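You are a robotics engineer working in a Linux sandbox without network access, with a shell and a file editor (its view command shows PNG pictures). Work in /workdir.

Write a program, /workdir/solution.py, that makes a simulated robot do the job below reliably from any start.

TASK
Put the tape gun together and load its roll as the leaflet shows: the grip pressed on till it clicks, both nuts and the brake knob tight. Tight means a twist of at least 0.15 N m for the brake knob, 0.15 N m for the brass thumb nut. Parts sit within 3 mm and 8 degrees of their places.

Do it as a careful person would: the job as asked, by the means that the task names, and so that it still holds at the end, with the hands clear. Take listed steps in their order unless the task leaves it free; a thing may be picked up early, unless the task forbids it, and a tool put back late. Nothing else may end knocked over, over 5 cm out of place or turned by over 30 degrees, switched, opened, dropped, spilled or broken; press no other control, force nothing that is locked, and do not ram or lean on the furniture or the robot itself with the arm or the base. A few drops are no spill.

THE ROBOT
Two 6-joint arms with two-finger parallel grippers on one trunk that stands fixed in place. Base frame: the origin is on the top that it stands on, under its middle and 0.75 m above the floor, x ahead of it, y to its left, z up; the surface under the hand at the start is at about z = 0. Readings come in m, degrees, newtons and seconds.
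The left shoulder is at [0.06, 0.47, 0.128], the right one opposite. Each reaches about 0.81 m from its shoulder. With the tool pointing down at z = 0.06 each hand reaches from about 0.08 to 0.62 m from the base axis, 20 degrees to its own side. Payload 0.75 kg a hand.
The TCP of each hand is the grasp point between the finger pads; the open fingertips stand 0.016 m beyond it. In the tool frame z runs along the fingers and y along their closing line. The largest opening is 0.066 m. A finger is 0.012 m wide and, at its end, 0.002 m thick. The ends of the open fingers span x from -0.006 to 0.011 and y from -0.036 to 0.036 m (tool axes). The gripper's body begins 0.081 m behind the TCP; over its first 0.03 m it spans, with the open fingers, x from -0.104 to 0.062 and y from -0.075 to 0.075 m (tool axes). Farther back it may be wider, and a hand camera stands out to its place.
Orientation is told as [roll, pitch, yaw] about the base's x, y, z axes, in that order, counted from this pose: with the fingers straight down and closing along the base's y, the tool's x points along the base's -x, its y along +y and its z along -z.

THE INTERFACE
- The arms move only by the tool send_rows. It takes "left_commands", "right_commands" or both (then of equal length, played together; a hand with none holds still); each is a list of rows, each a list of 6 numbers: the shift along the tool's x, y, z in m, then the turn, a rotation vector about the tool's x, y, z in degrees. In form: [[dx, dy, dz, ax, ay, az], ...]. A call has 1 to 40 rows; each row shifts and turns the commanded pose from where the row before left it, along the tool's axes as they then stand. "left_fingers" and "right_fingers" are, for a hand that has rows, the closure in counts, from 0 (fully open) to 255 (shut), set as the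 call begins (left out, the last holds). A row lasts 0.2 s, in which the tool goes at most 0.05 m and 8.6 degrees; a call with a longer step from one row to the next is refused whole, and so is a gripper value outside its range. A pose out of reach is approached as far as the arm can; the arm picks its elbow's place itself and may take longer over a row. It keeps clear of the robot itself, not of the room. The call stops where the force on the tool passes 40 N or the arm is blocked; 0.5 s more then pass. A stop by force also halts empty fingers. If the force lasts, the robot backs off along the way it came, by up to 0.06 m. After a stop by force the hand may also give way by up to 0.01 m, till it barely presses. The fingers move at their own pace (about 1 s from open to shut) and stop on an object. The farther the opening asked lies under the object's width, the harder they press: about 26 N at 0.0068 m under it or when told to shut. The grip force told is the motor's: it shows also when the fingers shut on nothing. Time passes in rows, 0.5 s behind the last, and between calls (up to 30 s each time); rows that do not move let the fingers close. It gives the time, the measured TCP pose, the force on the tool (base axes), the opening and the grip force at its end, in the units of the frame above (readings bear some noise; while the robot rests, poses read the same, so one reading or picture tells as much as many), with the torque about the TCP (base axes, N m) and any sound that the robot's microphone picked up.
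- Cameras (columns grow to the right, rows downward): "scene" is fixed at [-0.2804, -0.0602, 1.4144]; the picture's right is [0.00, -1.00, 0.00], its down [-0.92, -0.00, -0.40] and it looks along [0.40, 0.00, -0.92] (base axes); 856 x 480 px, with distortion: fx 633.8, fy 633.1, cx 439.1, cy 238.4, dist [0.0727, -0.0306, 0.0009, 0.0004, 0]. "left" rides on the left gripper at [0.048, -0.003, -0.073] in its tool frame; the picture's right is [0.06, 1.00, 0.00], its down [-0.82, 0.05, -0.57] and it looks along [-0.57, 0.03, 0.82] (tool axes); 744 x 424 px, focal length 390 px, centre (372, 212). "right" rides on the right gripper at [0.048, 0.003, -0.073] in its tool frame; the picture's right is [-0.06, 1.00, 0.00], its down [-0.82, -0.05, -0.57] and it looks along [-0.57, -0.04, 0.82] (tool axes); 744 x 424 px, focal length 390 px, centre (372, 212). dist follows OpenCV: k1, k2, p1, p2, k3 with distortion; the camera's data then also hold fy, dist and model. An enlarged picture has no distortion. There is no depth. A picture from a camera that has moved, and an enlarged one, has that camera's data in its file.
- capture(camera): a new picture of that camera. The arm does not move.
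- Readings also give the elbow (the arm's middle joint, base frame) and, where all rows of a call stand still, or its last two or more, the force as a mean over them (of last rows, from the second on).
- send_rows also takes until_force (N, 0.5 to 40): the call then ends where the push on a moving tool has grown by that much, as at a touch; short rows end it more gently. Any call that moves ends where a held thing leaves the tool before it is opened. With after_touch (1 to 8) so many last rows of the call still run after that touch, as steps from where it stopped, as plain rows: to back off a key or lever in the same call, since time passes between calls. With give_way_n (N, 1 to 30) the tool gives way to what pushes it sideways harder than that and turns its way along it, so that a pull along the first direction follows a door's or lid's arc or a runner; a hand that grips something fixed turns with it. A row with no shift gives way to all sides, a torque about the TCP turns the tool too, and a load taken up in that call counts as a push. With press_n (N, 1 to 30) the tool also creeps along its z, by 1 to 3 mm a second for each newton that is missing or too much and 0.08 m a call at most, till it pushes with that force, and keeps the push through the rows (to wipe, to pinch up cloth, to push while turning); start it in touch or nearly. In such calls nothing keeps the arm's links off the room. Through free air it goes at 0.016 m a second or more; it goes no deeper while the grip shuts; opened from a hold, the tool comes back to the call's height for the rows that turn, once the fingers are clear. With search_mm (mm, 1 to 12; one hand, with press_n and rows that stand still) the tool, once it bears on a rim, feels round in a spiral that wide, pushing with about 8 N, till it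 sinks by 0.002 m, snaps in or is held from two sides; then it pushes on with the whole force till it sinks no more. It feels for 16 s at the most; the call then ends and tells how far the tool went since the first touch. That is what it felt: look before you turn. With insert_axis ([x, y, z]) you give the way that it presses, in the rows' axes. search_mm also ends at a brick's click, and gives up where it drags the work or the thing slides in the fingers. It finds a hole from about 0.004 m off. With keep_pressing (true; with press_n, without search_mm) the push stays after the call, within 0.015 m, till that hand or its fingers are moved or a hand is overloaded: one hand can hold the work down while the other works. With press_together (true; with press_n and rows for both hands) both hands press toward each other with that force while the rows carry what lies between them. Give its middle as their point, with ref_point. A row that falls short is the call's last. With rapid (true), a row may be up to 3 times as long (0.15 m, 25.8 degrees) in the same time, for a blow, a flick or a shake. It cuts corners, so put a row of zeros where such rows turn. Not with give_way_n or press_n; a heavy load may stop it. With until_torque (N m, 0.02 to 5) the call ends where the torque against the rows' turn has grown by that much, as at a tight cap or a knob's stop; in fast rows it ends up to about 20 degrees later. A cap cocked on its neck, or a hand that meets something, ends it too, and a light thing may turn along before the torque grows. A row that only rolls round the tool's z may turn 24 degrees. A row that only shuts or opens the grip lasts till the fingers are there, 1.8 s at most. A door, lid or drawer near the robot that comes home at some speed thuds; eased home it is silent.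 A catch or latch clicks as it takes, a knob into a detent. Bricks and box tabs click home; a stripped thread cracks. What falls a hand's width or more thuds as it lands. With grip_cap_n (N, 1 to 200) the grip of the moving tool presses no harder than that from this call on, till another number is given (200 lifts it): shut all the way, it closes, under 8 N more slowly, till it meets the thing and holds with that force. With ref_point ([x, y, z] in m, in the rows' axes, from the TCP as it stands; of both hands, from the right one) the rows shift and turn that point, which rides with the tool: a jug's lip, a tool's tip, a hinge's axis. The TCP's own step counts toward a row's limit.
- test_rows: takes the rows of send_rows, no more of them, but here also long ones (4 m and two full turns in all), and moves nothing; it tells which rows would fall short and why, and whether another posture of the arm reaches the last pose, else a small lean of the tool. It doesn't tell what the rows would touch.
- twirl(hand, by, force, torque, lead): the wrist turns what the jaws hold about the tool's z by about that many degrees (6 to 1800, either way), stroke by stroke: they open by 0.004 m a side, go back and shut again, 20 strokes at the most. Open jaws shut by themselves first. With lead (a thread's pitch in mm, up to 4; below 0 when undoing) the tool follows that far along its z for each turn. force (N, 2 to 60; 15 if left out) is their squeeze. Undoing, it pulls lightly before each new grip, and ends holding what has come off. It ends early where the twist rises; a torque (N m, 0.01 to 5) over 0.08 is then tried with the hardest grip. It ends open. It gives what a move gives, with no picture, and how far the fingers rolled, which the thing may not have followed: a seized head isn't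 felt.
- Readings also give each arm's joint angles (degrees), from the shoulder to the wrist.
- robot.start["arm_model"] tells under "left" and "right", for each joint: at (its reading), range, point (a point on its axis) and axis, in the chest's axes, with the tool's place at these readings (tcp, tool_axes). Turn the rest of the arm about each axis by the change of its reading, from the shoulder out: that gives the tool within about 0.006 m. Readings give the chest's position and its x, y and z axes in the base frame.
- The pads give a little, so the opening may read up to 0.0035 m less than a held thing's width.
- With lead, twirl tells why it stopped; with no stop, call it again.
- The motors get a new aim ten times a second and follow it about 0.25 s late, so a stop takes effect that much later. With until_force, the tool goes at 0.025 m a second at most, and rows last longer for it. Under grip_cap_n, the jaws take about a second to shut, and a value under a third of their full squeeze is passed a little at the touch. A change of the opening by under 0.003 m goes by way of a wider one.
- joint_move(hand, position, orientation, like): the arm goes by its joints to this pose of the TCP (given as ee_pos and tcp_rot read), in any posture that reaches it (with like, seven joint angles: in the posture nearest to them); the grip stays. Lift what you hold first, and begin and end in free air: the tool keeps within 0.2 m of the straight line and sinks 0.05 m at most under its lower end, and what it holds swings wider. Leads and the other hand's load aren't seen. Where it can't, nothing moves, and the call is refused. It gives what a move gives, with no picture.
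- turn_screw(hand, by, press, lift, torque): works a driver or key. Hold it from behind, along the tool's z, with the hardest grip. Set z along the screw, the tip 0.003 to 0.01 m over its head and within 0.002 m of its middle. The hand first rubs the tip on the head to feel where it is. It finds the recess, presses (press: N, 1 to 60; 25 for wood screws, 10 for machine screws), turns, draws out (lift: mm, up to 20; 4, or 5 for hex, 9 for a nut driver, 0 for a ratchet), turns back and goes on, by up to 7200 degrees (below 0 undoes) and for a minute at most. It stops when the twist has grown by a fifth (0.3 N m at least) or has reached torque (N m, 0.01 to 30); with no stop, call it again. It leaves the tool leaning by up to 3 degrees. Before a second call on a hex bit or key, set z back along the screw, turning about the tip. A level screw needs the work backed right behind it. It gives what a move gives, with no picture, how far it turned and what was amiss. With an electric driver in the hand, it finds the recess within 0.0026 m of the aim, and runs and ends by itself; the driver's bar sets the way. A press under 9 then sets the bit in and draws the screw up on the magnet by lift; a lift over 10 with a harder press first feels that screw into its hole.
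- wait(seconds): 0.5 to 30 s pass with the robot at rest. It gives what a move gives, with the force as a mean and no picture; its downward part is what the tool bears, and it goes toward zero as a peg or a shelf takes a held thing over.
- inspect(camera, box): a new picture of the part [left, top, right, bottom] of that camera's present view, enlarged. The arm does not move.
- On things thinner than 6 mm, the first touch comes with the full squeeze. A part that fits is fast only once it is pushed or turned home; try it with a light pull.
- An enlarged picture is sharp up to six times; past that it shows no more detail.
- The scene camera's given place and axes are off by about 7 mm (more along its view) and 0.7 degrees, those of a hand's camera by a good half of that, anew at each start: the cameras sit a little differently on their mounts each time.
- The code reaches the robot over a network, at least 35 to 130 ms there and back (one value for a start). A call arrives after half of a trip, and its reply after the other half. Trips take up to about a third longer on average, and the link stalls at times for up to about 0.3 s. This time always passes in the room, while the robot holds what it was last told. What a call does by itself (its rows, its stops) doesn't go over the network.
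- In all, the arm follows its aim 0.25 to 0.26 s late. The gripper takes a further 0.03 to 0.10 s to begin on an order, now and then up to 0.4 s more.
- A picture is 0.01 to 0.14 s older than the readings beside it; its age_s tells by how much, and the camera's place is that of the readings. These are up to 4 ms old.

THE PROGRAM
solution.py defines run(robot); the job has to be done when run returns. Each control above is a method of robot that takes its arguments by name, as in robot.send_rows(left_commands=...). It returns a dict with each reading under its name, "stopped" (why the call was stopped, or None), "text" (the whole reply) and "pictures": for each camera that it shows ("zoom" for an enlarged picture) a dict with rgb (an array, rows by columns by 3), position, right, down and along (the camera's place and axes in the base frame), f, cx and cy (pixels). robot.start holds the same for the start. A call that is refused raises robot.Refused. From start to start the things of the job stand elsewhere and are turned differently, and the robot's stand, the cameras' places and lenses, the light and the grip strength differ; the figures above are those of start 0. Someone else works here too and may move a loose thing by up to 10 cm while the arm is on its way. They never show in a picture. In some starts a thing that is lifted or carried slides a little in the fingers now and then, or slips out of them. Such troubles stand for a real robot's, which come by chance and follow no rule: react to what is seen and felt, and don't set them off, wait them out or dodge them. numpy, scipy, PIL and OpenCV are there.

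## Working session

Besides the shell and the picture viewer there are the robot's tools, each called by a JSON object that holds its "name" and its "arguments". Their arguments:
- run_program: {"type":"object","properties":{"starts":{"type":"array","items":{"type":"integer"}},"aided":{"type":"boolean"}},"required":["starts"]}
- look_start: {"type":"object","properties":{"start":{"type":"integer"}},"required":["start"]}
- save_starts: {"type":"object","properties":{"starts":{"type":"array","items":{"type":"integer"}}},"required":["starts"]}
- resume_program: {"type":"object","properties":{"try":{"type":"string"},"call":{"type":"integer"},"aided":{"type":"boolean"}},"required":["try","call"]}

Start 0 reads:
time: 0.0
left_ee_pos: [0.3435, 0.0887, 0.2464]
left_tcp_rot: [0.6, 0.4, 0.0]
left_ft_force: [-0.2, 0.6, -0.5]
left_wrist_torque: [0.02, 0.04, -0.05]
left_gripper_width: 0.0661
left_finger_force: 0.0
left_joint angles: [53.4, 26.6, 0.0, 48.6, 0.0, 105.6, 53.3]
left_elbow: [0.1722, 0.319, 0.3699]
right_ee_pos: [0.3097, -0.1715, 0.2475]
right_tcp_rot: [-0.5, 0.4, 0.0]
right_ft_force: [0.1, -0.4, 0.6]
right_wrist_torque: [0.01, -0.02, 0.0]
right_gripper_width: 0.0661
right_finger_force: 0.0
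right_joint angles: [50.1, 6.5, 0.0, 78.2, 0.0, 96.0, 50.0]
right_elbow: [0.12, -0.3991, 0.4188]
chest position: [0.0001, -0.0001, 0.128]
chest axes: [[1.0, -0.0002, 0.0], [0.0002, 1.0, 0.0], [0.0, 0.0, 1.0]]
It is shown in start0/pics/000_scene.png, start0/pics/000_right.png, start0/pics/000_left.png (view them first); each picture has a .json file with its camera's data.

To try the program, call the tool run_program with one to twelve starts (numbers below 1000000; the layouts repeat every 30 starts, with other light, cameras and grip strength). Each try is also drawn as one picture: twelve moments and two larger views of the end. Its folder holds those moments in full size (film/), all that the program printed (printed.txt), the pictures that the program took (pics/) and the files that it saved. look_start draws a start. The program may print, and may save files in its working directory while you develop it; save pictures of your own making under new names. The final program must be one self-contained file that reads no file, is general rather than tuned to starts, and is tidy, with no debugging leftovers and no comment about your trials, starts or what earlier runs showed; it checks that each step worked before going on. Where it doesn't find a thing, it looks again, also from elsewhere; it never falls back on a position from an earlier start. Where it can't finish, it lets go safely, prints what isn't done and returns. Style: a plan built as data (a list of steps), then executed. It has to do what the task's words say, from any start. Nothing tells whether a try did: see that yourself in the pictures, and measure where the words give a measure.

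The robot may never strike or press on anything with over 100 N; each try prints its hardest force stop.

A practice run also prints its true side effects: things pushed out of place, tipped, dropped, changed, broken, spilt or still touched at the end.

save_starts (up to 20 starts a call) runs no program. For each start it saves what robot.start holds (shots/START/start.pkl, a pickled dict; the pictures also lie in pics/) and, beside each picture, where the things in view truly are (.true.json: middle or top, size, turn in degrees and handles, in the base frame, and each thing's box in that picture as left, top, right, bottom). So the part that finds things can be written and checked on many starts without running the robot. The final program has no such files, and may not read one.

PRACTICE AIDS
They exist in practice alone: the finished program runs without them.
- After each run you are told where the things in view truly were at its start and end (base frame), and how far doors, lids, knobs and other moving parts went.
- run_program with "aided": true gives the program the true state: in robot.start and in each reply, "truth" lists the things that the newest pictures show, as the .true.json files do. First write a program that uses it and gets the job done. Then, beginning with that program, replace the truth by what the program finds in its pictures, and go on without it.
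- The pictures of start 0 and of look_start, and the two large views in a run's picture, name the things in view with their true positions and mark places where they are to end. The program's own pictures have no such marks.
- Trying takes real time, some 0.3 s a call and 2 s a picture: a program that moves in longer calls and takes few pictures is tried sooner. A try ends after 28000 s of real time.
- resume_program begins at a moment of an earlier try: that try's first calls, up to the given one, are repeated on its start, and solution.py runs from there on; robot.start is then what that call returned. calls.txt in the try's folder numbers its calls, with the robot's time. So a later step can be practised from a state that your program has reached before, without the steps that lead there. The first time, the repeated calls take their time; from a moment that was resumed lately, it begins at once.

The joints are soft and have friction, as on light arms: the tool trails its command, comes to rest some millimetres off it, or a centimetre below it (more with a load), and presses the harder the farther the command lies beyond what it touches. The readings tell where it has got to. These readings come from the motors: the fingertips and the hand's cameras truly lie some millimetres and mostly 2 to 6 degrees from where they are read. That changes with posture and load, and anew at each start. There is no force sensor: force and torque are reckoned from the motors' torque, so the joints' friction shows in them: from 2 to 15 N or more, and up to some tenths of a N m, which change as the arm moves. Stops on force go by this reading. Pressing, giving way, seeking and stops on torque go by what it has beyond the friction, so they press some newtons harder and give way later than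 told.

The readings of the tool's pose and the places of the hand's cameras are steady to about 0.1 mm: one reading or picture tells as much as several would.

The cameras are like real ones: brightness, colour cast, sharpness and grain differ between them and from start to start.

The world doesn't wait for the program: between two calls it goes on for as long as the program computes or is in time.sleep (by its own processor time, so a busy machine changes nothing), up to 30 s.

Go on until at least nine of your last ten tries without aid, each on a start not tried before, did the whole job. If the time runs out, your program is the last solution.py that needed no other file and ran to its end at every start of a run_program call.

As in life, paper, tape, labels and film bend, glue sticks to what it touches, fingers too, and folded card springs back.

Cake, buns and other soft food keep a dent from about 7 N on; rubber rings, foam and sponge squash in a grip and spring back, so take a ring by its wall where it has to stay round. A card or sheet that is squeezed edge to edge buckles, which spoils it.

```bash
cd /workdir; ls -laR . | head -50; nproc; free -g; python3 -c "import numpy, scipy, cv2, PIL; print(numpy.__version__, scipy.__version__, cv2.__version__, PIL.__version__)"; python3 --version; pip list 2>/dev/null
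```

```text
.:
total 16
drwxr-xr-x  4 agent agent 4096 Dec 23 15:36 .
drwxr-xr-x 22 root  root  4096 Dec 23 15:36 ..
drwxr-xr-x  2 agent agent 4096 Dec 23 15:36 pics
drwxr-xr-x  3 agent agent 4096 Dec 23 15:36 start0

./pics:
total 8
drwxr-xr-x 2 agent agent 4096 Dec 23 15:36 .
drwxr-xr-x 4 agent agent 4096 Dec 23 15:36 ..

./start0:
total 12
drwxr-xr-x 3 agent agent 4096 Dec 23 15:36 .
drwxr-xr-x 4 agent agent 4096 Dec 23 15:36 ..
drwxr-xr-x 2 agent agent 4096 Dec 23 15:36 pics

./start0/pics:
total 1288
drwxr-xr-x 2 agent agent   4096 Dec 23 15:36 .
drwxr-xr-x 3 agent agent   4096 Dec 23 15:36 ..
-rw-r--r-- 1 agent agent    195 Jan  1  1970 000_left.json
-rw-r--r-- 1 agent agent 385138 Jan  1  1970 000_left.png
-rw-r--r-- 1 agent agent    199 Jan  1  1970 000_right.json
-rw-r--r-- 1 agent agent 413274 Jan  1  1970 000_right.png
-rw-r--r-- 1 agent agent    275 Jan  1  1970 000_scene.json
-rw-r--r-- 1 agent agent 495463 Jan  1  1970 000_scene.png
2
               total        used        free      shared  buff/cache   available
Mem:               3           0           3           0           0           3
Swap:              0           0           0
2.3.5 1.16.1 4.12.0 12.3.0
Python 3.13.15
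```

View /workdir/start0/pics/000_scene.png

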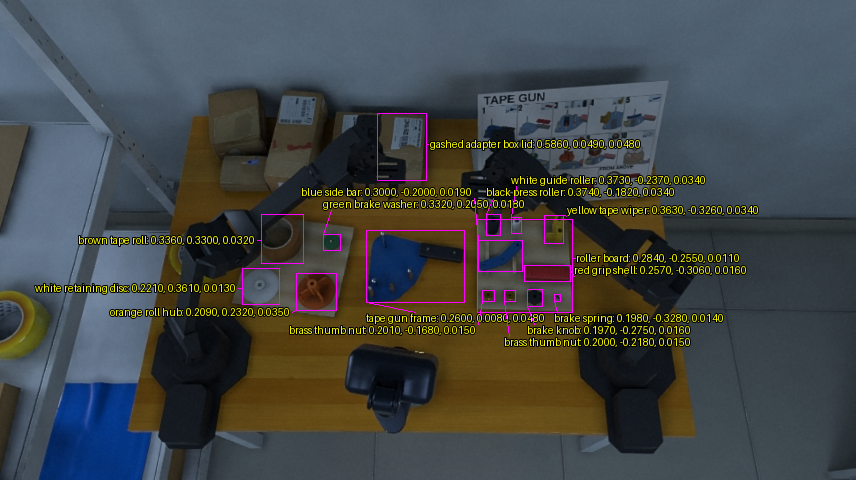

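View /workdir/start0/pics/000_right.png

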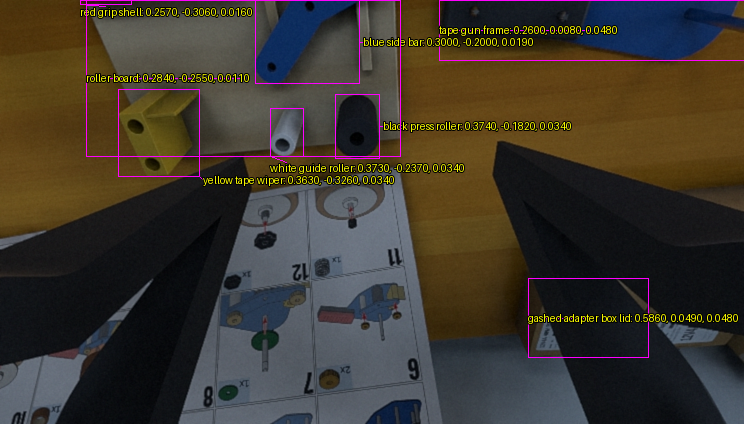

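View /workdir/start0/pics/000_left.png

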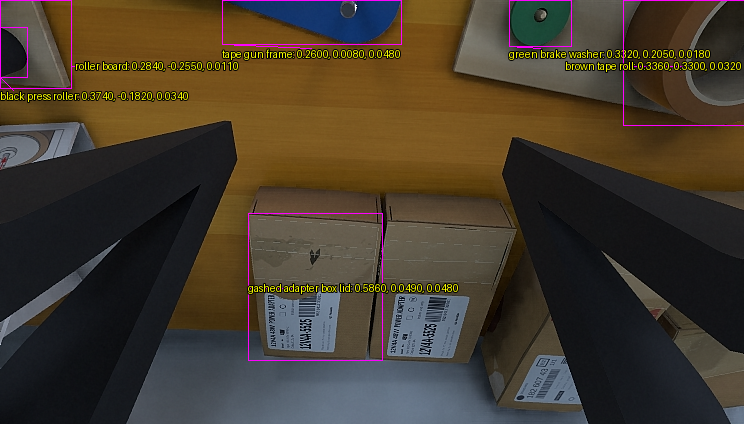

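{"name": "save_starts", "arguments": {"starts": [0,1,2,3,4,5,6,7,8,9,10,11]}}

```text
shots/0: start.pkl, pics/000_scene.true.json, pics/000_right.true.json, pics/000_left.true.json
shots/1: start.pkl, pics/000_scene.true.json, pics/000_right.true.json, pics/000_left.true.json
shots/2: start.pkl, pics/000_scene.true.json, pics/000_right.true.json, pics/000_left.true.json
shots/3: start.pkl, pics/000_scene.true.json, pics/000_right.true.json, pics/000_left.true.json
shots/4: start.pkl, pics/000_scene.true.json, pics/000_right.true.json, pics/000_left.true.json
shots/5: start.pkl, pics/000_scene.true.json, pics/000_right.true.json, pics/000_left.true.json
shots/6: start.pkl, pics/000_scene.true.json, pics/000_right.true.json, pics/000_left.true.json
shots/7: start.pkl, pics/000_scene.true.json, pics/000_right.true.json, pics/000_left.true.json
shots/8: start.pkl, pics/000_scene.true.json, pics/000_right.true.json, pics/000_left.true.json
shots/9: start.pkl, pics/000_scene.true.json, pics/000_right.true.json, pics/000_left.true.json
shots/10: start.pkl, pics/000_scene.true.json, pics/000_right.true.json, pics/000_left.true.json
shots/11: start.pkl, pics/000_scene.true.json, pics/000_right.true.json, pics/000_left.true.json
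```

```bash
cd /workdir; cat start0/pics/*.json; echo; ls -R shots | head -40; cat shots/0/pics/*scene.true.json
```

```text
{"position": [0.2959, 0.0854, 0.3204], "right": [-0.057, 0.9983, 0.012], "down": [0.8213, 0.0401, 0.5691], "along": [0.5677, 0.0423, -0.8222], "f": 390.2, "cx": 372.0, "cy": 212.0, "age_s": 0.05}{"position": [0.2629, -0.1677, 0.3205], "right": [0.0619, 0.9981, -0.0097], "down": [0.821, -0.0454, 0.5691], "along": [0.5676, -0.0433, -0.8222], "f": 390.2, "cx": 372.0, "cy": 212.0, "age_s": 0.05}{"position": [-0.2804, -0.0602, 1.4144], "right": [0.0004, -1.0, 0.0], "down": [-0.9151, -0.0004, -0.4033], "along": [0.4033, 0.0002, -0.9151], "f": 633.8, "cx": 439.1, "cy": 238.4, "fy": 633.1, "dist": [0.0727, -0.0306, 0.0009, 0.0004, 0], "model": "radial", "age_s": 0.039}
shots:
0
1
10
11
2
3
4
5
6
7
8
9

shots/0:
pics
start.pkl

shots/0/pics:
000_left.json
000_left.png
000_left.true.json
000_right.json
000_right.png
000_right.true.json
000_scene.json
000_scene.png
000_scene.true.json

shots/1:
pics
start.pkl

shots/1/pics:
000_left.json
000_left.png
000_left.true.json
000_right.json
000_right.png
000_right.true.json
{"time_s": 0.0, "things": [{"name": "tape gun frame", "centre": [0.26, 0.008, 0.048], "size": [0.222, 0.176, 0.096], "yaw": -99.0, "tilt": 0, "foot_top_z": [0.0, 0.096], "box": [366, 230, 464, 302]}, {"name": "green brake washer", "centre": [0.332, 0.205, 0.018], "size": [0.04, 0.04, 0.004], "yaw": -98.0, "tilt": 0, "foot_top_z": [0.016, 0.02], "box": [323, 234, 340, 250]}, {"name": "orange roll hub", "centre": [0.209, 0.232, 0.035], "size": [0.09, 0.09, 0.053], "yaw": -98.0, "tilt": 0, "foot_top_z": [0.008, 0.061], "box": [296, 273, 336, 310]}, {"name": "brown tape roll", "centre": [0.336, 0.33, 0.032], "size": [0.11, 0.11, 0.048], "yaw": -98.0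, "tilt": 0, "foot_top_z": [0.008, 0.056], "box": [261, 214, 303, 263]}, {"name": "white retaining disc", "centre": [0.221, 0.361, 0.013], "size": [0.086, 0.086, 0.01], "yaw": -98.0, "tilt": 0, "foot_top_z": [0.008, 0.018], "box": [242, 268, 279, 304]}, {"name": "brake spring", "centre": [0.198, -0.328, 0.014], "size": [0.014, 0.014, 0.012], "yaw": -91.0, "tilt": 0, "foot_top_z": [0.008, 0.02], "box": [554, 294, 560, 301]}, {"name": "black press roller", "centre": [0.374, -0.182, 0.034], "size": [0.032, 0.032, 0.052], "yaw": -91.0, "tilt": 0, "foot_top_z": [0.008, 0.06], "box": [486, 214, 500, 235]}, {"name": "white guide roller", "centre": [0.373, -0.237, 0.034], "size": [0.018, 0.018, 0.052], "yaw": -91.0, "tilt": 0, "foot_top_z": [0.008, 0.06], "box": [511, 217, 521, 233]}, {"name": "yellow tape wiper", "centre": [0.363, -0.326, 0.034], "size": [0.038, 0.05, 0.052], "yaw": -91.0, "tilt": 0, "foot_top_z": [0.008, 0.06], "box": [544, 215, 563, 243]}, {"name": "blue side bar", "centre": [0.3, -0.2, 0.019], "size": [0.104, 0.08, 0.006], "yaw": -91.0, "tilt": 0, "foot_top_z": [0.016, 0.022], "box": [478, 240, 522, 271]}, {"name": "brake knob", "centre": [0.197, -0.275, 0.016], "size": [0.034, 0.034, 0.016], "yaw": -91.0, "tilt": 0, "foot_top_z": [0.008, 0.024], "box": [527, 289, 542, 306]}, {"name": "brass thumb nut", "centre": [0.201, -0.168, 0.015], "size": [0.024, 0.024, 0.013], "yaw": -91.0, "tilt": 0, "foot_top_z": [0.008, 0.021], "box": [482, 290, 494, 301]}, {"name": "brass thumb nut", "centre": [0.2, -0.218, 0.015], "size": [0.024, 0.024, 0.013], "yaw": -91.0, "tilt": 0, "foot_top_z": [0.008, 0.021], "box": [504, 290, 515, 301]}, {"name": "red grip shell", "centre": [0.257, -0.306, 0.016], "size": [0.105, 0.034, 0.016], "yaw": -91.0, "tilt": 0, "foot_top_z": [0.008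, 0.024], "box": [524, 265, 570, 281]}, {"name": "roller board", "centre": [0.284, -0.255, 0.011], "size": [0.22, 0.23, 0.022], "yaw": -91.0, "tilt": 0, "foot_top_z": [0.0, 0.022], "box": [477, 219, 572, 312]}, {"name": "gashed adapter box lid", "centre": [0.586, 0.049, 0.048], "handles": [[0.588, 0.1, 0.048]], "moves": "turns", "axis": [1.0, -0.04, 0.0], "pivot": [0.583, -0.01, 0.048], "now": -0.0, "shut_open": [0.0, 170.0], "box": [377, 113, 426, 180]}]}
```

```bash
cd /workdir; cat > /tmp/m.py <<'E'
import pickle, numpy as np
from PIL import Image
s=pickle.load(open('shots/0/start.pkl','rb'))
for k,v in s.items():
    if k=='pictures':
        for c,p in v.items(): print(c,{a:(b.shape if hasattr(b,'shape') else b) for a,b in p.items()})
    else: print(k,':',v)
ims=[pickle.load(open(f'shots/{i}/start.pkl','rb'))['pictures']['scene']['rgb'] for i in range(12)]
for j in range(2):
    Image.fromarray(np.vstack([np.hstack(ims[6*j+2*r:6*j+2*r+2]) for r in range(3)])).save(f'/tmp/sheet{j}.png')
E
python3 /tmp/m.py
```

```text
stopped : None
text : time: 0.0
left_ee_pos: [0.3435, 0.0887, 0.2464]
left_tcp_rot: [0.6, 0.4, 0.0]
left_ft_force: [-0.2, 0.6, -0.5]
left_wrist_torque: [0.02, 0.04, -0.05]
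left_gripper_width: 0.0661
left_finger_force: 0.0
left_joint angles: [53.4, 26.6, 0.0, 48.6, 0.0, 105.6, 53.3]
left_elbow: [0.1722, 0.319, 0.3699]
right_ee_pos: [0.3097, -0.1715, 0.2475]
right_tcp_rot: [-0.5, 0.4, 0.0]
right_ft_force: [0.1, -0.4, 0.6]
right_wrist_torque: [0.01, -0.02, 0.0]
right_gripper_width: 0.0661
right_finger_force: 0.0
right_joint angles: [50.1, 6.5, 0.0, 78.2, 0.0, 96.0, 50.0]
right_elbow: [0.12, -0.3991, 0.4188]
chest position: [0.0001, -0.0001, 0.128]
chest axes: [[1.0, -0.0002, 0.0], [0.0002, 1.0, 0.0], [0.0, 0.0, 1.0]]
time : 0.0
left_ee_pos : [0.3435, 0.0887, 0.2464]
left_tcp_rot : [0.6, 0.4, 0.0]
left_ft_force : [-0.2, 0.6, -0.5]
left_wrist_torque : [0.02, 0.04, -0.05]
left_gripper_width : 0.0661
left_finger_force : 0.0
left_joint angles : [53.4, 26.6, 0.0, 48.6, 0.0, 105.6, 53.3]
left_elbow : [0.1722, 0.319, 0.3699]
right_ee_pos : [0.3097, -0.1715, 0.2475]
right_tcp_rot : [-0.5, 0.4, 0.0]
right_ft_force : [0.1, -0.4, 0.6]
right_wrist_torque : [0.01, -0.02, 0.0]
right_gripper_width : 0.0661
right_finger_force : 0.0
right_joint angles : [50.1, 6.5, 0.0, 78.2, 0.0, 96.0, 50.0]
right_elbow : [0.12, -0.3991, 0.4188]
chest position : [0.0001, -0.0001, 0.128]
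chest axes : [[1.0, -0.0002, 0.0], [0.0002, 1.0, 0.0], [0.0, 0.0, 1.0]]
scene {'position': (3,), 'right': (3,), 'down': (3,), 'along': (3,), 'f': 633.8, 'cx': 439.1, 'cy': 238.4, 'fy': 633.1, 'dist': (5,), 'model': 'radial', 'age_s': 0.039, 'rgb': (480, 856, 3)}
right {'position': (3,), 'right': (3,), 'down': (3,), 'along': (3,), 'f': 390.2, 'cx': 372.0, 'cy': 212.0, 'age_s': 0.05, 'rgb': (424, 744, 3)}
left {'position': (3,), 'right': (3,), 'down': (3,), 'along': (3,), 'f': 390.2, 'cx': 372.0, 'cy': 212.0, 'age_s': 0.05, 'rgb': (424, 744, 3)}
arm_model : {'left': {'at': [53.41, 26.63, 0.0, 48.57, -0.01, 105.6, 53.34], 'range': [[-175.0, 175.0], [-104.0, 70.0], [0.0, 0.0], [2.0, 178.0], [-175.0, 175.0], [-105.0, 126.0], [-175.0, 175.0]], 'point': [[0.06, 0.47, -0.048], [0.06, 0.47, 0.0], [0.06, 0.47, 0.0], [0.1719, 0.3193, 0.2415], [0.2872, 0.1641, 0.2926], [0.3448, 0.0864, 0.3182], [0.3439, 0.0876, 0.2135]], 'axis': [[0.0, 0.0, -1.0], [0.8029, 0.5961, 0.0], [0.0, 0.0, 0.0], [0.8029, 0.5961, 0.0], [-0.5763, 0.7762, -0.2556], [0.8028, 0.5962, 0.0002], [0.008, -0.0112, 0.9999]], 'slides': [False, False, False, False, False, False, False], 'tcp': [0.3433, 0.0887, 0.1185], 'tool_axes': [[-1.0, 0.0003, 0.0072], [0.0004, 0.9999, 0.0112], [-0.0072, 0.0112, -0.9999]]}, 'right': {'at': [50.07, 6.48, 0.0, 78.22, 0.02, 96.03, 50.01], 'range': [[-175.0, 175.0], [-104.0, 70.0], [0.0, 0.0], [2.0, 178.0], [-175.0, 175.0], [-105.0, 126.0], [-175.0, 175.0]], 'point': [[0.06, -0.47, -0.048], [0.06, -0.47, 0.0], [0.06, -0.47, 0.0], [0.1197, -0.3987, 0.2914], [0.2475, -0.246, 0.3099], [0.3114, -0.1696, 0.3192], [0.3105, -0.1706, 0.2144]], 'axis': [[0.0, 0.0, 1.0], [-0.7668, 0.6419, 0.0], [0.0, 0.0, 0.0], [-0.7668, 0.6419, 0.0], [0.6391, 0.7635, 0.0925], [-0.7668, 0.6418, 0.0003], [-0.0084,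 -0.0095, -0.9999]], 'slides': [False, False, False, False, False, False, False], 'tcp': [0.3098, -0.1715, 0.1194], 'tool_axes': [[-1.0, -0.0002, 0.0076], [-0.0003, 1.0, -0.0095], [-0.0076, -0.0095, -0.9999]]}}
```

View /tmp/sheet0.png

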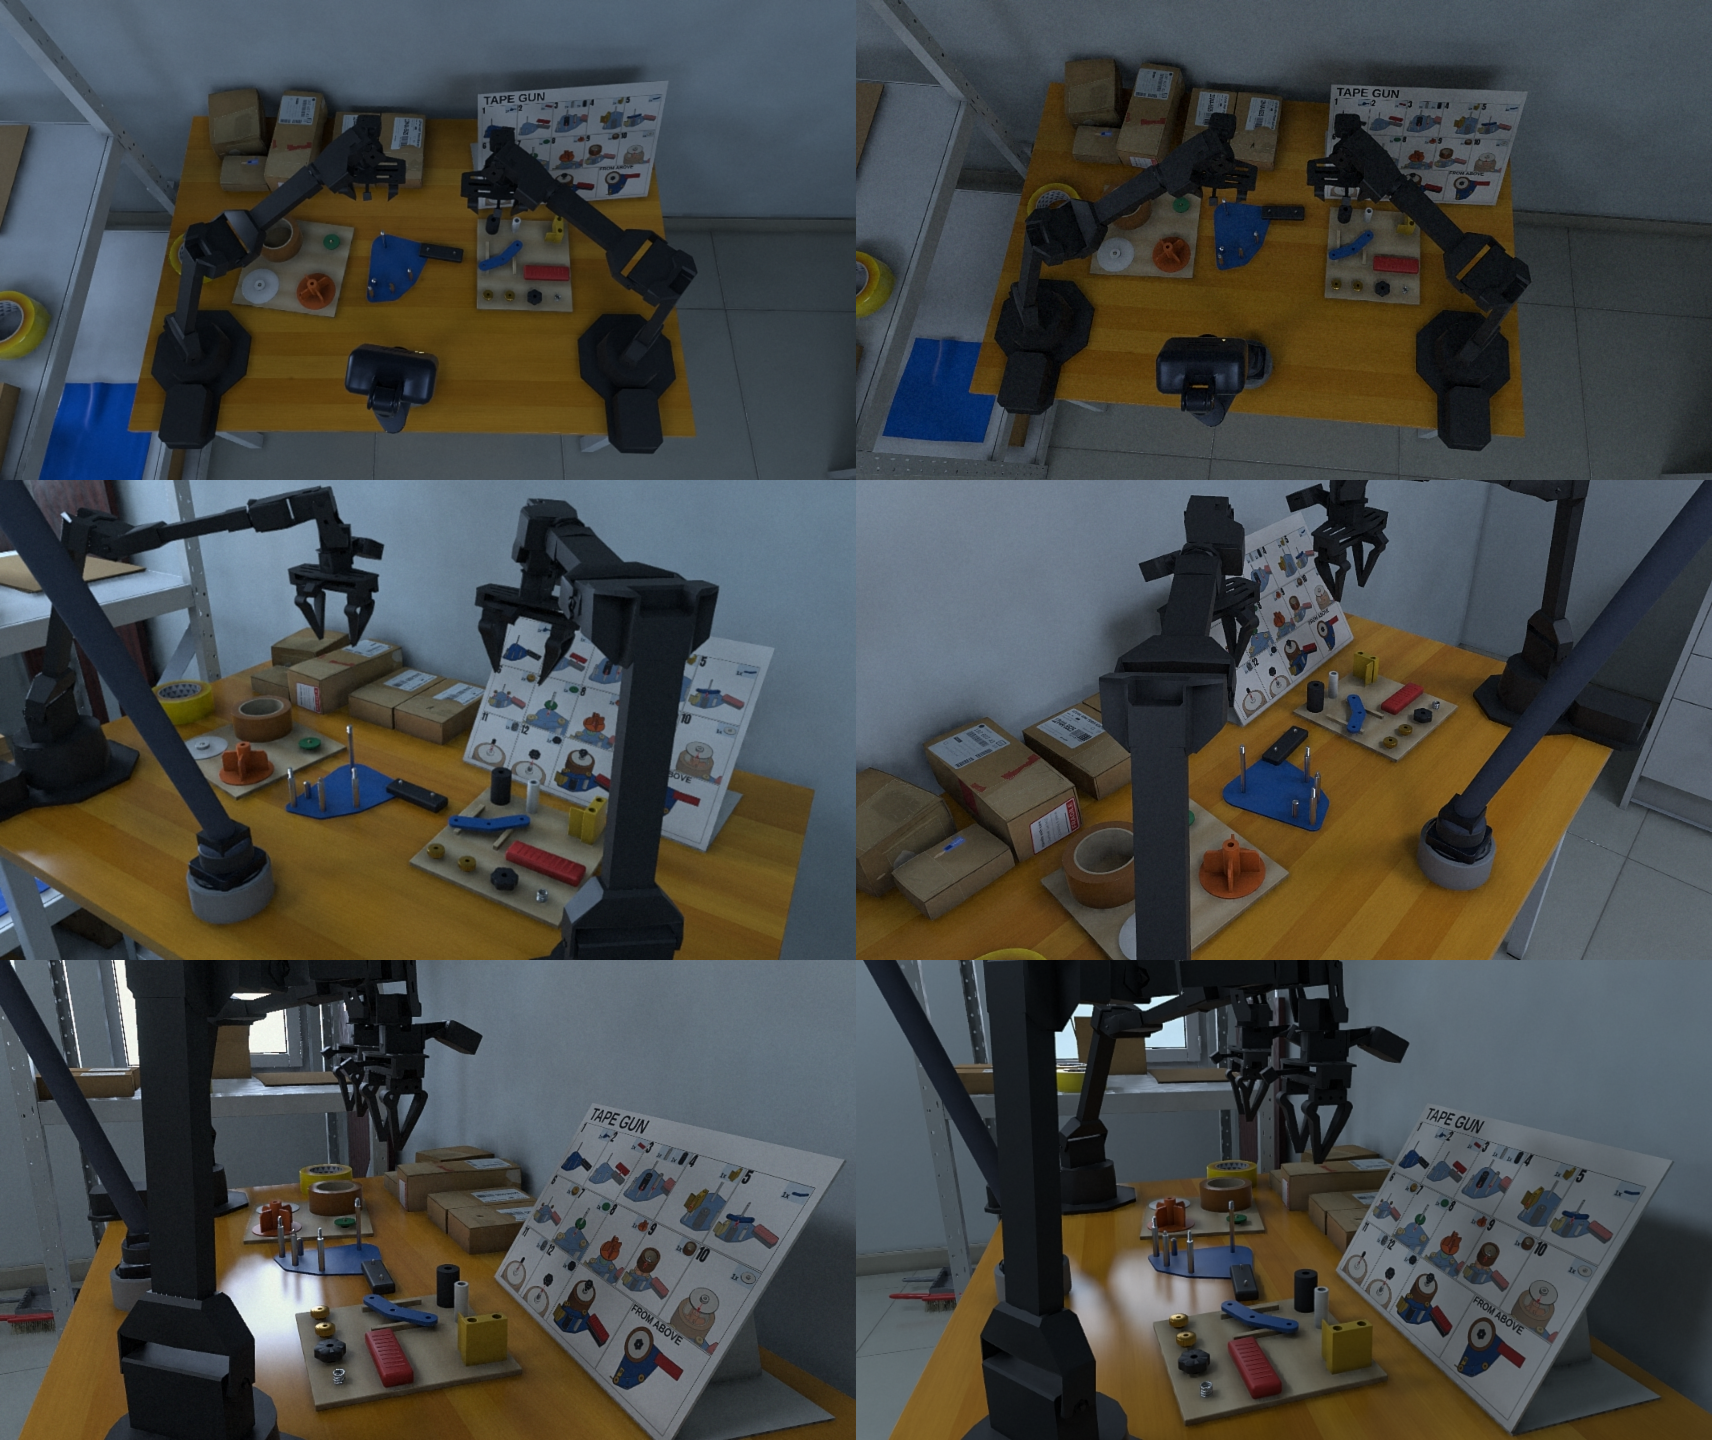

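View /tmp/sheet1.png

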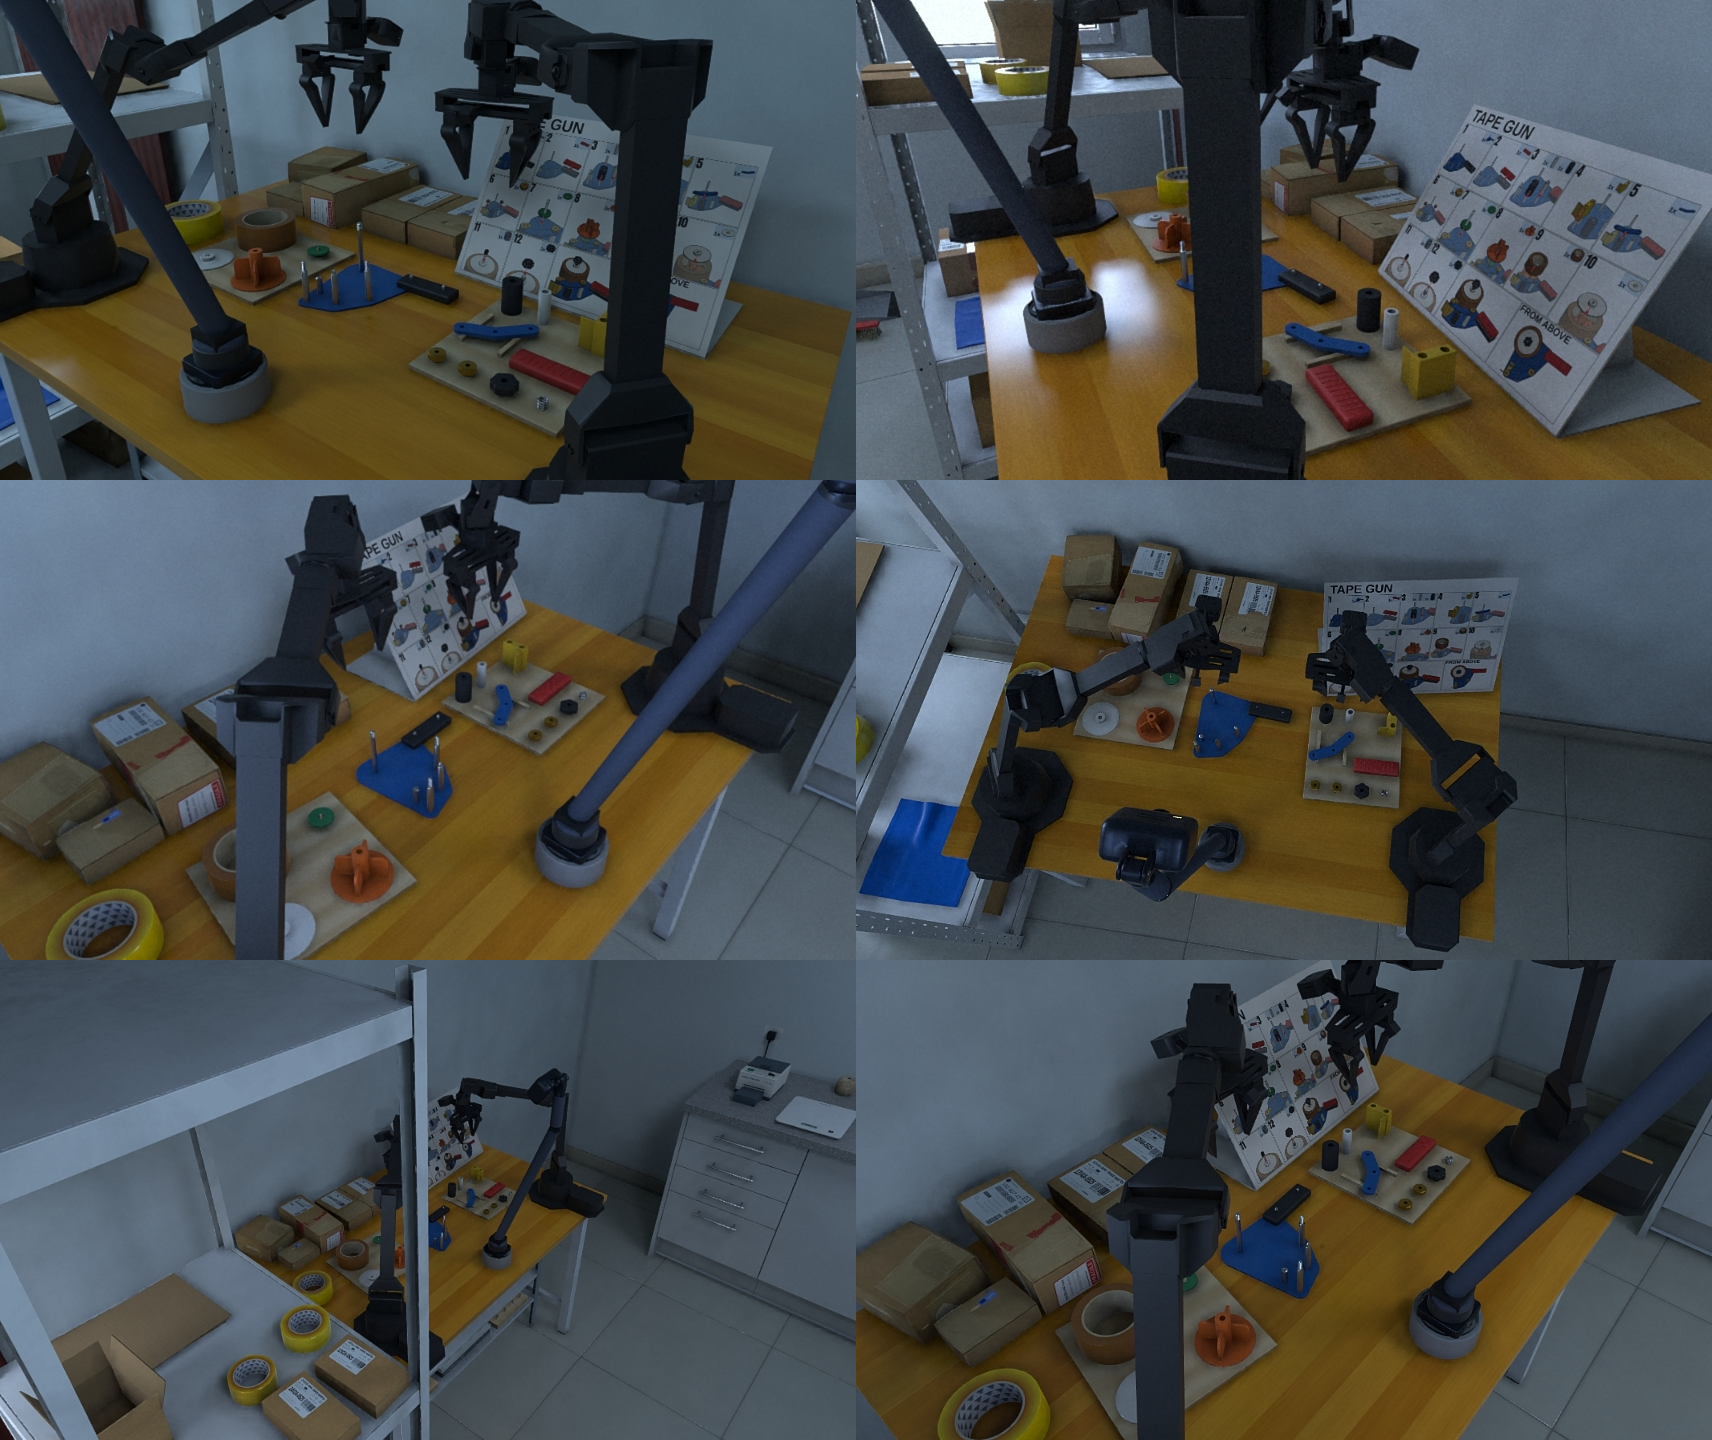

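{"name": "save_starts", "arguments": {"starts": [12,13,14,15,16,17,18,19,20,21,22,23,24,25,26,27,28,29]}}

```text
shots/12: start.pkl, pics/000_scene.true.json, pics/000_right.true.json, pics/000_left.true.json
shots/13: start.pkl, pics/000_scene.true.json, pics/000_right.true.json, pics/000_left.true.json
shots/14: start.pkl, pics/000_scene.true.json, pics/000_right.true.json, pics/000_left.true.json
shots/15: start.pkl, pics/000_scene.true.json, pics/000_right.true.json, pics/000_left.true.json
shots/16: start.pkl, pics/000_scene.true.json, pics/000_right.true.json, pics/000_left.true.json
shots/17: start.pkl, pics/000_scene.true.json, pics/000_right.true.json, pics/000_left.true.json
shots/18: start.pkl, pics/000_scene.true.json, pics/000_right.true.json, pics/000_left.true.json
shots/19: start.pkl, pics/000_scene.true.json, pics/000_right.true.json, pics/000_left.true.json
shots/20: start.pkl, pics/000_scene.true.json, pics/000_right.true.json, pics/000_left.true.json
shots/21: start.pkl, pics/000_scene.true.json, pics/000_right.true.json, pics/000_left.true.json
shots/22: start.pkl, pics/000_scene.true.json, pics/000_right.true.json, pics/000_left.true.json
shots/23: start.pkl, pics/000_scene.true.json, pics/000_right.true.json, pics/000_left.true.json
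shots/24: start.pkl, pics/000_scene.true.json, pics/000_right.true.json, pics/000_left.true.json
shots/25: start.pkl, pics/000_scene.true.json, pics/000_right.true.json, pics/000_left.true.json
shots/26: start.pkl, pics/000_scene.true.json, pics/000_right.true.json, pics/000_left.true.json
shots/27: start.pkl, pics/000_scene.true.json, pics/000_right.true.json, pics/000_left.true.json
shots/28: start.pkl, pics/000_scene.true.json, pics/000_right.true.json, pics/000_left.true.json
shots/29: start.pkl, pics/000_scene.true.json, pics/000_right.true.json, pics/000_left.true.json
```

```bash
cd /workdir; cat > /tmp/m.py <<'E'
import pickle, numpy as np, json
for i in range(30):
    s=pickle.load(open(f'shots/{i}/start.pkl','rb'))
    th={}
    for c in ['scene','left','right']:
        for t in json.load(open(f'shots/{i}/pics/000_{c}.true.json'))['things']:
            th.setdefault(t['name'],t)
    o=f'{i:2d} '
    for n in ['tape gun frame','roller board','orange roll hub','brown tape roll']:
        t=th.get(n)
        o+= f"{n[:8]} {t['centre'][:2]} {t['yaw']} | " if t else f'{n[:8]} none | '
    print(o, np.round(s['pictures']['scene']['position'],2), s['left_ee_pos'], s['right_ee_pos'])
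    if i==0: names=set()
    names|=set(th)
print(names)
E
python3 /tmp/m.py
cat > solution.py <<'E'
def run(robot):
    for box in [(490,130,700,300),(640,160,856,330),(490,230,700,400),(600,290,820,470),(220,200,400,360),(290,280,530,460)]:
        r=robot.inspect(camera='scene',box=list(box))
        print({k:(v['rgb'].shape) for k,v in r['pictures'].items()}, r['text'])
E
```

```text
 0 tape gun [0.26, 0.008] -99.0 | roller b [0.284, -0.255] -91.0 | orange r [0.209, 0.232] -98.0 | brown ta [0.336, 0.33] -98.0 |  [-0.28 -0.06  1.41] [0.3435, 0.0887, 0.2464] [0.3097, -0.1715, 0.2475]
 1 tape gun [0.311, 0.014] -87.0 | roller b [0.285, -0.265] -90.0 | orange r [0.245, 0.212] -88.0 | brown ta [0.353, 0.331] -88.0 |  [-0.23 -0.11  1.4 ] [0.2803, 0.0751, 0.2877] [0.3101, -0.1723, 0.2779]
 2 tape gun [0.257, -0.009] -93.0 | roller b [0.285, -0.265] -90.0 | orange r [0.216, 0.214] -99.0 | brown ta [0.345, 0.309] -99.0 |  [-0.4  -0.57  0.56] [0.3385, 0.1044, 0.2459] [0.3544, -0.223, 0.2474]
 3 tape gun [0.282, -0.012] -84.0 | roller b [0.284, -0.262] -92.0 | orange r [0.227, 0.209] -97.0 | brown ta [0.352, 0.31] -97.0 |  [-0.2   0.64  0.67] [0.3398, 0.1021, 0.2462] [0.3068, -0.1773, 0.28]
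 4 tape gun [0.258, 0.001] -94.0 | roller b [0.288, -0.258] -93.0 | orange r [0.198, 0.227] -100.0 | brown ta [0.328, 0.321] -100.0 |  [ 0.08 -0.95  0.39] [0.3336, 0.1196, 0.2462] [0.3082, -0.1759, 0.2479]
 5 tape gun [0.245, -0.006] -96.0 | roller b [0.281, -0.261] -86.0 | orange r [0.218, 0.227] -97.0 | brown ta [0.343, 0.328] -97.0 |  [ 0.13 -0.92  0.39] [0.342, 0.093, 0.2467] [0.3514, -0.2275, 0.248]
 6 tape gun [0.298, 0.016] -88.0 | roller b [0.287, -0.258] -92.0 | orange r [0.222, 0.209] -91.0 | brown ta [0.337, 0.321] -91.0 |  [-0.38 -0.58  0.5 ] [0.2862, 0.0531, 0.2862] [0.3073, -0.1763, 0.2476]
 7 tape gun [0.277, 0.008] -78.0 | roller b [0.273, -0.257] -93.0 | orange r [0.221, 0.222] -91.0 | brown ta [0.335, 0.335] -91.0 |  [-0.05 -0.81  0.45] [0.3333, 0.1214, 0.247] [0.3034, -0.183, 0.2476]
 8 tape gun [0.29, -0.012] -89.0 | roller b [0.278, -0.263] -89.0 | orange r [0.198, 0.226] -98.0 | brown ta [0.324, 0.325] -98.0 |  [-0.27  0.57  0.74] [0.348, 0.0679, 0.2459] [0.3117, -0.168, 0.247]
 9 tape gun [0.283, 0.013] -94.0 | roller b [0.26, -0.263] -87.0 | orange r [0.264, 0.215] -90.0 | brown ta [0.377, 0.329] -90.0 |  [-0.25 -0.18  1.42] [0.2815, 0.0698, 0.2704] [0.2862, -0.2087, 0.2855]
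10 tape gun [0.255, -0.005] -89.0 | roller b [0.268, -0.267] -89.0 | orange r [0.244, 0.219] -95.0 | brown ta [0.365, 0.324] -95.0 |  [-0.91  1.39  1.42] [0.3454, 0.0817, 0.2463] [0.2959, -0.1945, 0.2909]
11 tape gun [0.288, 0.006] -87.0 | roller b [0.273, -0.26] -88.0 | orange r [0.232, 0.227] -100.0 | brown ta [0.363, 0.32] -100.0 |  [-0.19  0.56  0.8 ] [0.345, 0.0825, 0.2455] [0.304, -0.1827, 0.248]
12 tape gun [0.252, -0.004] -78.0 | roller b [0.285, -0.265] -90.0 | orange r [0.205, 0.222] -95.0 | brown ta [0.327, 0.326] -95.0 |  [-0.14 -0.36  1.41] [0.3411, 0.096, 0.2457] [0.304, -0.1817, 0.2479]
13 tape gun [0.287, -0.013] -90.0 | roller b [0.27, -0.254] -88.0 | orange r [0.224, 0.208] -92.0 | brown ta [0.34, 0.32] -92.0 |  [-0.35  0.36  0.82] [0.3481, 0.0682, 0.2457] [0.3086, -0.1738, 0.294]
14 tape gun [0.289, -0.012] -86.0 | roller b [0.277, -0.257] -90.0 | orange r [0.219, 0.229] -106.0 | brown ta [0.358, 0.308] -106.0 |  [-0.13 -0.13  1.09] [0.3432, 0.0904, 0.2459] [0.3029, -0.1844, 0.294]
15 tape gun [0.29, -0.022] -90.0 | roller b [0.27, -0.267] -93.0 | orange r [0.242, 0.237] -100.0 | brown ta [0.372, 0.331] -100.0 |  [-0.26 -0.08  1.41] [0.3439, 0.0853, 0.2463] [0.3027, -0.1844, 0.2484]
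16 tape gun [0.241, 0.003] -87.0 | roller b [0.268, -0.263] -91.0 | orange r [0.223, 0.221] -99.0 | brown ta [0.352, 0.317] -99.0 |  [-0.27 -0.96  1.03] [0.2762, 0.09, 0.2762] [0.3099, -0.1722, 0.271]
17 tape gun [0.248, 0.004] -86.0 | roller b [0.281, -0.262] -92.0 | orange r [0.205, 0.222] -94.0 | brown ta [0.325, 0.329] -94.0 |  [-0.01 -0.05  1.1 ] [0.2834, 0.0652, 0.2807] [0.3795, -0.2755, 0.2479]
18 tape gun [0.284, -0.008] -83.0 | roller b [0.27, -0.266] -87.0 | orange r [0.167, 0.224] -98.0 | brown ta [0.294, 0.322] -98.0 |  [-0.17 -0.33  1.41] [0.3396, 0.1016, 0.246] [0.3126, -0.1664, 0.2469]
19 tape gun [0.259, -0.008] -95.0 | roller b [0.274, -0.258] -93.0 | orange r [0.22, 0.208] -88.0 | brown ta [0.328, 0.327] -88.0 |  [-0.02  0.1   1.07] [0.282, 0.0689, 0.2879] [0.3491, -0.2735, 0.2477]
20 tape gun [0.265, -0.004] -96.0 | roller b [0.27, -0.258] -86.0 | orange r [0.24, 0.228] -101.0 | brown ta [0.371, 0.321] -101.0 |  [-0.38  0.47  0.72] [0.3473, 0.0716, 0.2464] [0.2998, -0.1898, 0.3011]
21 tape gun [0.292, 0.003] -90.0 | roller b [0.278, -0.259] -88.0 | orange r [0.249, 0.207] -95.0 | brown ta [0.371, 0.311] -95.0 |  [-0.09 -0.09  1.05] [0.3457, 0.0781, 0.2463] [0.3407, -0.2428, 0.2481]
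22 tape gun [0.286, 0.01] -84.0 | roller b [0.278, -0.251] -87.0 | orange r [0.232, 0.207] -85.0 | brown ta [0.334, 0.331] -85.0 |  [-0.43  0.7   1.02] [0.3358, 0.1154, 0.2465] [0.3153, -0.1622, 0.2474]
23 tape gun [0.282, -0.003] -90.0 | roller b [0.28, -0.261] -88.0 | orange r [0.221, 0.207] -96.0 | brown ta [0.344, 0.31] -96.0 |  [-0.04 -0.19  1.06] [0.3387, 0.1048, 0.2698] [0.3076, -0.1757, 0.2476]
24 tape gun [0.297, 0.02] -100.0 | roller b [0.286, -0.262] -91.0 | orange r [0.201, 0.224] -93.0 | brown ta [0.318, 0.334] -93.0 |  [0.01 0.03 1.1 ] [0.3448, 0.0839, 0.246] [0.3181, -0.1556, 0.248]
25 tape gun [0.295, -0.009] -87.0 | roller b [0.267, -0.26] -86.0 | orange r [0.194, 0.208] -90.0 | brown ta [0.307, 0.323] -90.0 |  [-0.15 -0.14  1.4 ] [0.3476, 0.071, 0.2454] [0.2786, -0.2183, 0.3123]
26 tape gun [0.266, 0.012] -85.0 | roller b [0.285, -0.265] -90.0 | orange r [0.179, 0.238] -99.0 | brown ta [0.308, 0.334] -99.0 |  [-0.04  0.14  1.08] [0.3405, 0.0995, 0.2463] [0.3443, -0.2373, 0.2476]
27 tape gun [0.279, 0.002] -103.0 | roller b [0.285, -0.265] -90.0 | orange r [0.228, 0.229] -99.0 | brown ta [0.356, 0.325] -99.0 |  [-0.19  0.64  0.71] [0.3443, 0.0852, 0.246] [0.3455, -0.2368, 0.2484]
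28 tape gun [0.272, 0.021] -88.0 | roller b [0.269, -0.256] -83.0 | orange r [0.201, 0.215] -93.0 | brown ta [0.319, 0.324] -93.0 |  [-0.05  0.07  1.08] [0.3316, 0.1252, 0.2466] [0.3381, -0.2461, 0.2481]
29 tape gun [0.249, -0.005] -85.0 | roller b [0.278, -0.265] -89.0 | orange r [0.197, 0.234] -103.0 | brown ta [0.332, 0.322] -103.0 |  [-0.32  0.51  0.76] [0.3461, 0.078, 0.2461] [0.342, -0.2412, 0.2478]
{'roller board', 'brake spring', 'brass thumb nut', 'white guide roller', 'reel board', 'brake knob', 'yellow tape wiper', 'red grip shell', 'orange roll hub', 'white retaining disc', 'flat adapter box lid', 'brown tape roll', 'blue side bar', 'green brake washer', 'tape gun leaflet', 'gashed adapter box lid', 'black press roller', 'tape gun frame'}
```

{"name": "look_start", "arguments": {"start": 4}}

```text
time: 0.0
left_ee_pos: [0.3336, 0.1196, 0.2462]
left_tcp_rot: [0.6, 0.5, -0.1]
left_ft_force: [-0.3, -0.1, 0.1]
left_wrist_torque: [0.01, 0.01, 0.01]
left_gripper_width: 0.0659
left_finger_force: 0.0
left_joint angles: [52.0, 18.6, 0.0, 61.4, 0.1, 100.9, 51.8]
left_elbow: [0.1539, 0.3501, 0.393]
right_ee_pos: [0.3082, -0.1759, 0.2479]
right_tcp_rot: [-0.4, 0.3, 0.1]
right_ft_force: [0.2, 0.8, 0.0]
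right_wrist_torque: [-0.02, 0.02, 0.01]
right_gripper_width: 0.0659
right_finger_force: 0.0
right_joint angles: [49.8, 5.5, 0.0, 79.4, 0.0, 95.7, 49.7]
right_elbow: [0.1173, -0.4029, 0.4209]
chest position: [0.0001, 0.0, 0.1279]
chest axes: [[1.0, 0.0, 0.0], [0.0, 1.0, 0.0], [0.0, 0.0, 1.0]]
pictures: runs/003_start4/pics/000_scene.png, runs/003_start4/pics/000_right.png, runs/003_start4/pics/000_left.png
```

{"name": "run_program", "arguments": {"starts": [4]}}

```text
start 4: the program ran to its end; ended at 1 s after 6 calls; force stops 0; side effects: none; picture: runs/004_start4/film.png
truly, at the start (base frame, m): tape gun frame middle [0.258, 0.001, 0.048], turned -94.0 degrees; green brake washer middle [0.319, 0.195, 0.018], turned -100.0 degrees; orange roll hub middle [0.198, 0.227, 0.035], turned -100.0 degrees; brown tape roll middle [0.328, 0.321, 0.032], turned -100.0 degrees; white retaining disc middle [0.215, 0.356, 0.013], turned -100.0 degrees; brake spring middle [0.199, -0.329, 0.014], turned -93.0 degrees; black press roller middle [0.379, -0.188, 0.034], turned -93.0 degrees; white guide roller middle [0.377, -0.243, 0.034], turned -93.0 degrees; yellow tape wiper middle [0.364, -0.332, 0.034], turned -93.0 degrees; blue side bar middle [0.304, -0.204, 0.019], turned -93.0 degrees; brake knob middle [0.2, -0.276, 0.016], turned -93.0 degrees; brass thumb nut middle [0.207, -0.169, 0.015], turned -93.0 degrees; brass thumb nut middle [0.205, -0.219, 0.015], turned -93.0 degrees; red grip shell middle [0.259, -0.309, 0.016], turned -93.0 degrees; roller board middle [0.288, -0.258, 0.011], turned -93.0 degrees; reel board middle [0.268, 0.281, 0.012], turned -100.0 degrees
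truly, at the end (base frame, m): tape gun frame middle [0.258, 0.001, 0.048], turned -94.0 degrees; green brake washer middle [0.319, 0.195, 0.018], turned -100.0 degrees; orange roll hub middle [0.198, 0.227, 0.035], turned -100.0 degrees; brown tape roll middle [0.328, 0.321, 0.032], turned -100.0 degrees; white retaining disc middle [0.215, 0.356, 0.013], turned -100.0 degrees; brake spring middle [0.199, -0.329, 0.014], turned -93.0 degrees; black press roller middle [0.379, -0.188, 0.034], turned -93.0 degrees; white guide roller middle [0.377, -0.243, 0.034], turned -93.0 degrees; yellow tape wiper middle [0.364, -0.332, 0.034], turned -93.0 degrees; blue side bar middle [0.304, -0.204, 0.019], turned -93.0 degrees; brake knob middle [0.2, -0.276, 0.016], turned -93.0 degrees; brass thumb nut middle [0.207, -0.169, 0.015], turned -93.0 degrees; brass thumb nut middle [0.205, -0.219, 0.015], turned -93.0 degrees; red grip shell middle [0.259, -0.309, 0.016], turned -93.0 degrees; roller board middle [0.288, -0.258, 0.011], turned -93.0 degrees; reel board middle [0.268, 0.281, 0.012], turned -100.0 degrees
{'zoom': (479, 856, 3)} 2.82 times; it has an f, cx and cy of its own
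{'zoom': (479, 856, 3)} 2.84 times; it has an f, cx and cy of its own
{'zoom': (479, 856, 3)} 2.83 times; it has an f, cx and cy of its own
{'zoom': (479, 856, 3)} 2.69 times; it has an f, cx and cy of its own
{'zoom': (479, 856, 3)} 3.00 times; it has an f, cx and cy of its own
{'zoom': (479, 856, 3)} 2.69 times; it has an f, cx and cy of its own
```

View /workdir/runs/003_start4/pics/000_scene.png

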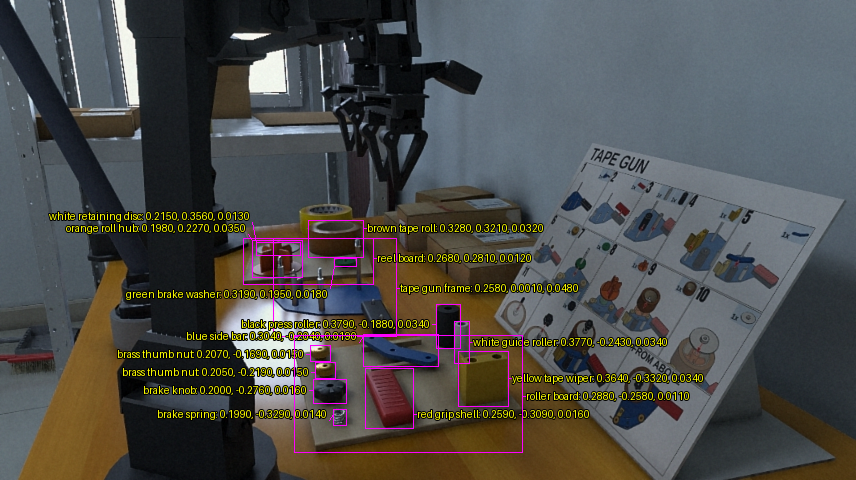

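```bash
cd /workdir; ls -R runs/004_start4; cat runs/004_start4/calls.txt; cat > /tmp/m.py <<'E'
import numpy as np, glob
from PIL import Image
f=sorted(glob.glob('runs/004_start4/pics/*zoom*.png'))
ims=[np.array(Image.open(x).convert('RGB')) for x in f]
im=np.vstack([np.hstack(ims[2*r:2*r+2]) for r in range(3)])
Image.fromarray((255*(im/255.)**0.7).astype('uint8')).save('/tmp/s.png')
E
python3 /tmp/m.py
```

```text
runs/004_start4:
calls.txt
film
film.png
pics
printed.txt
solution.py

runs/004_start4/film:
00_0s.png
01_0s.png
02_0s.png
03_0s.png
04_0s.png
05_0s.png
06_1s.png
07_1s.png
08_1s.png
09_1s.png
10_1s.png
11_1s.png

runs/004_start4/pics:
000_left.json
000_left.png
000_right.json
000_right.png
000_scene.json
000_scene.png
001_zoom.json
001_zoom.png
002_zoom.json
002_zoom.png
003_zoom.json
003_zoom.png
004_zoom.json
004_zoom.png
005_zoom.json
005_zoom.png
006_zoom.json
006_zoom.png
1 0.1 s inspect
2 0.2 s inspect
3 0.3 s inspect
4 0.3 s inspect
5 0.4 s inspect
6 0.5 s inspect
```

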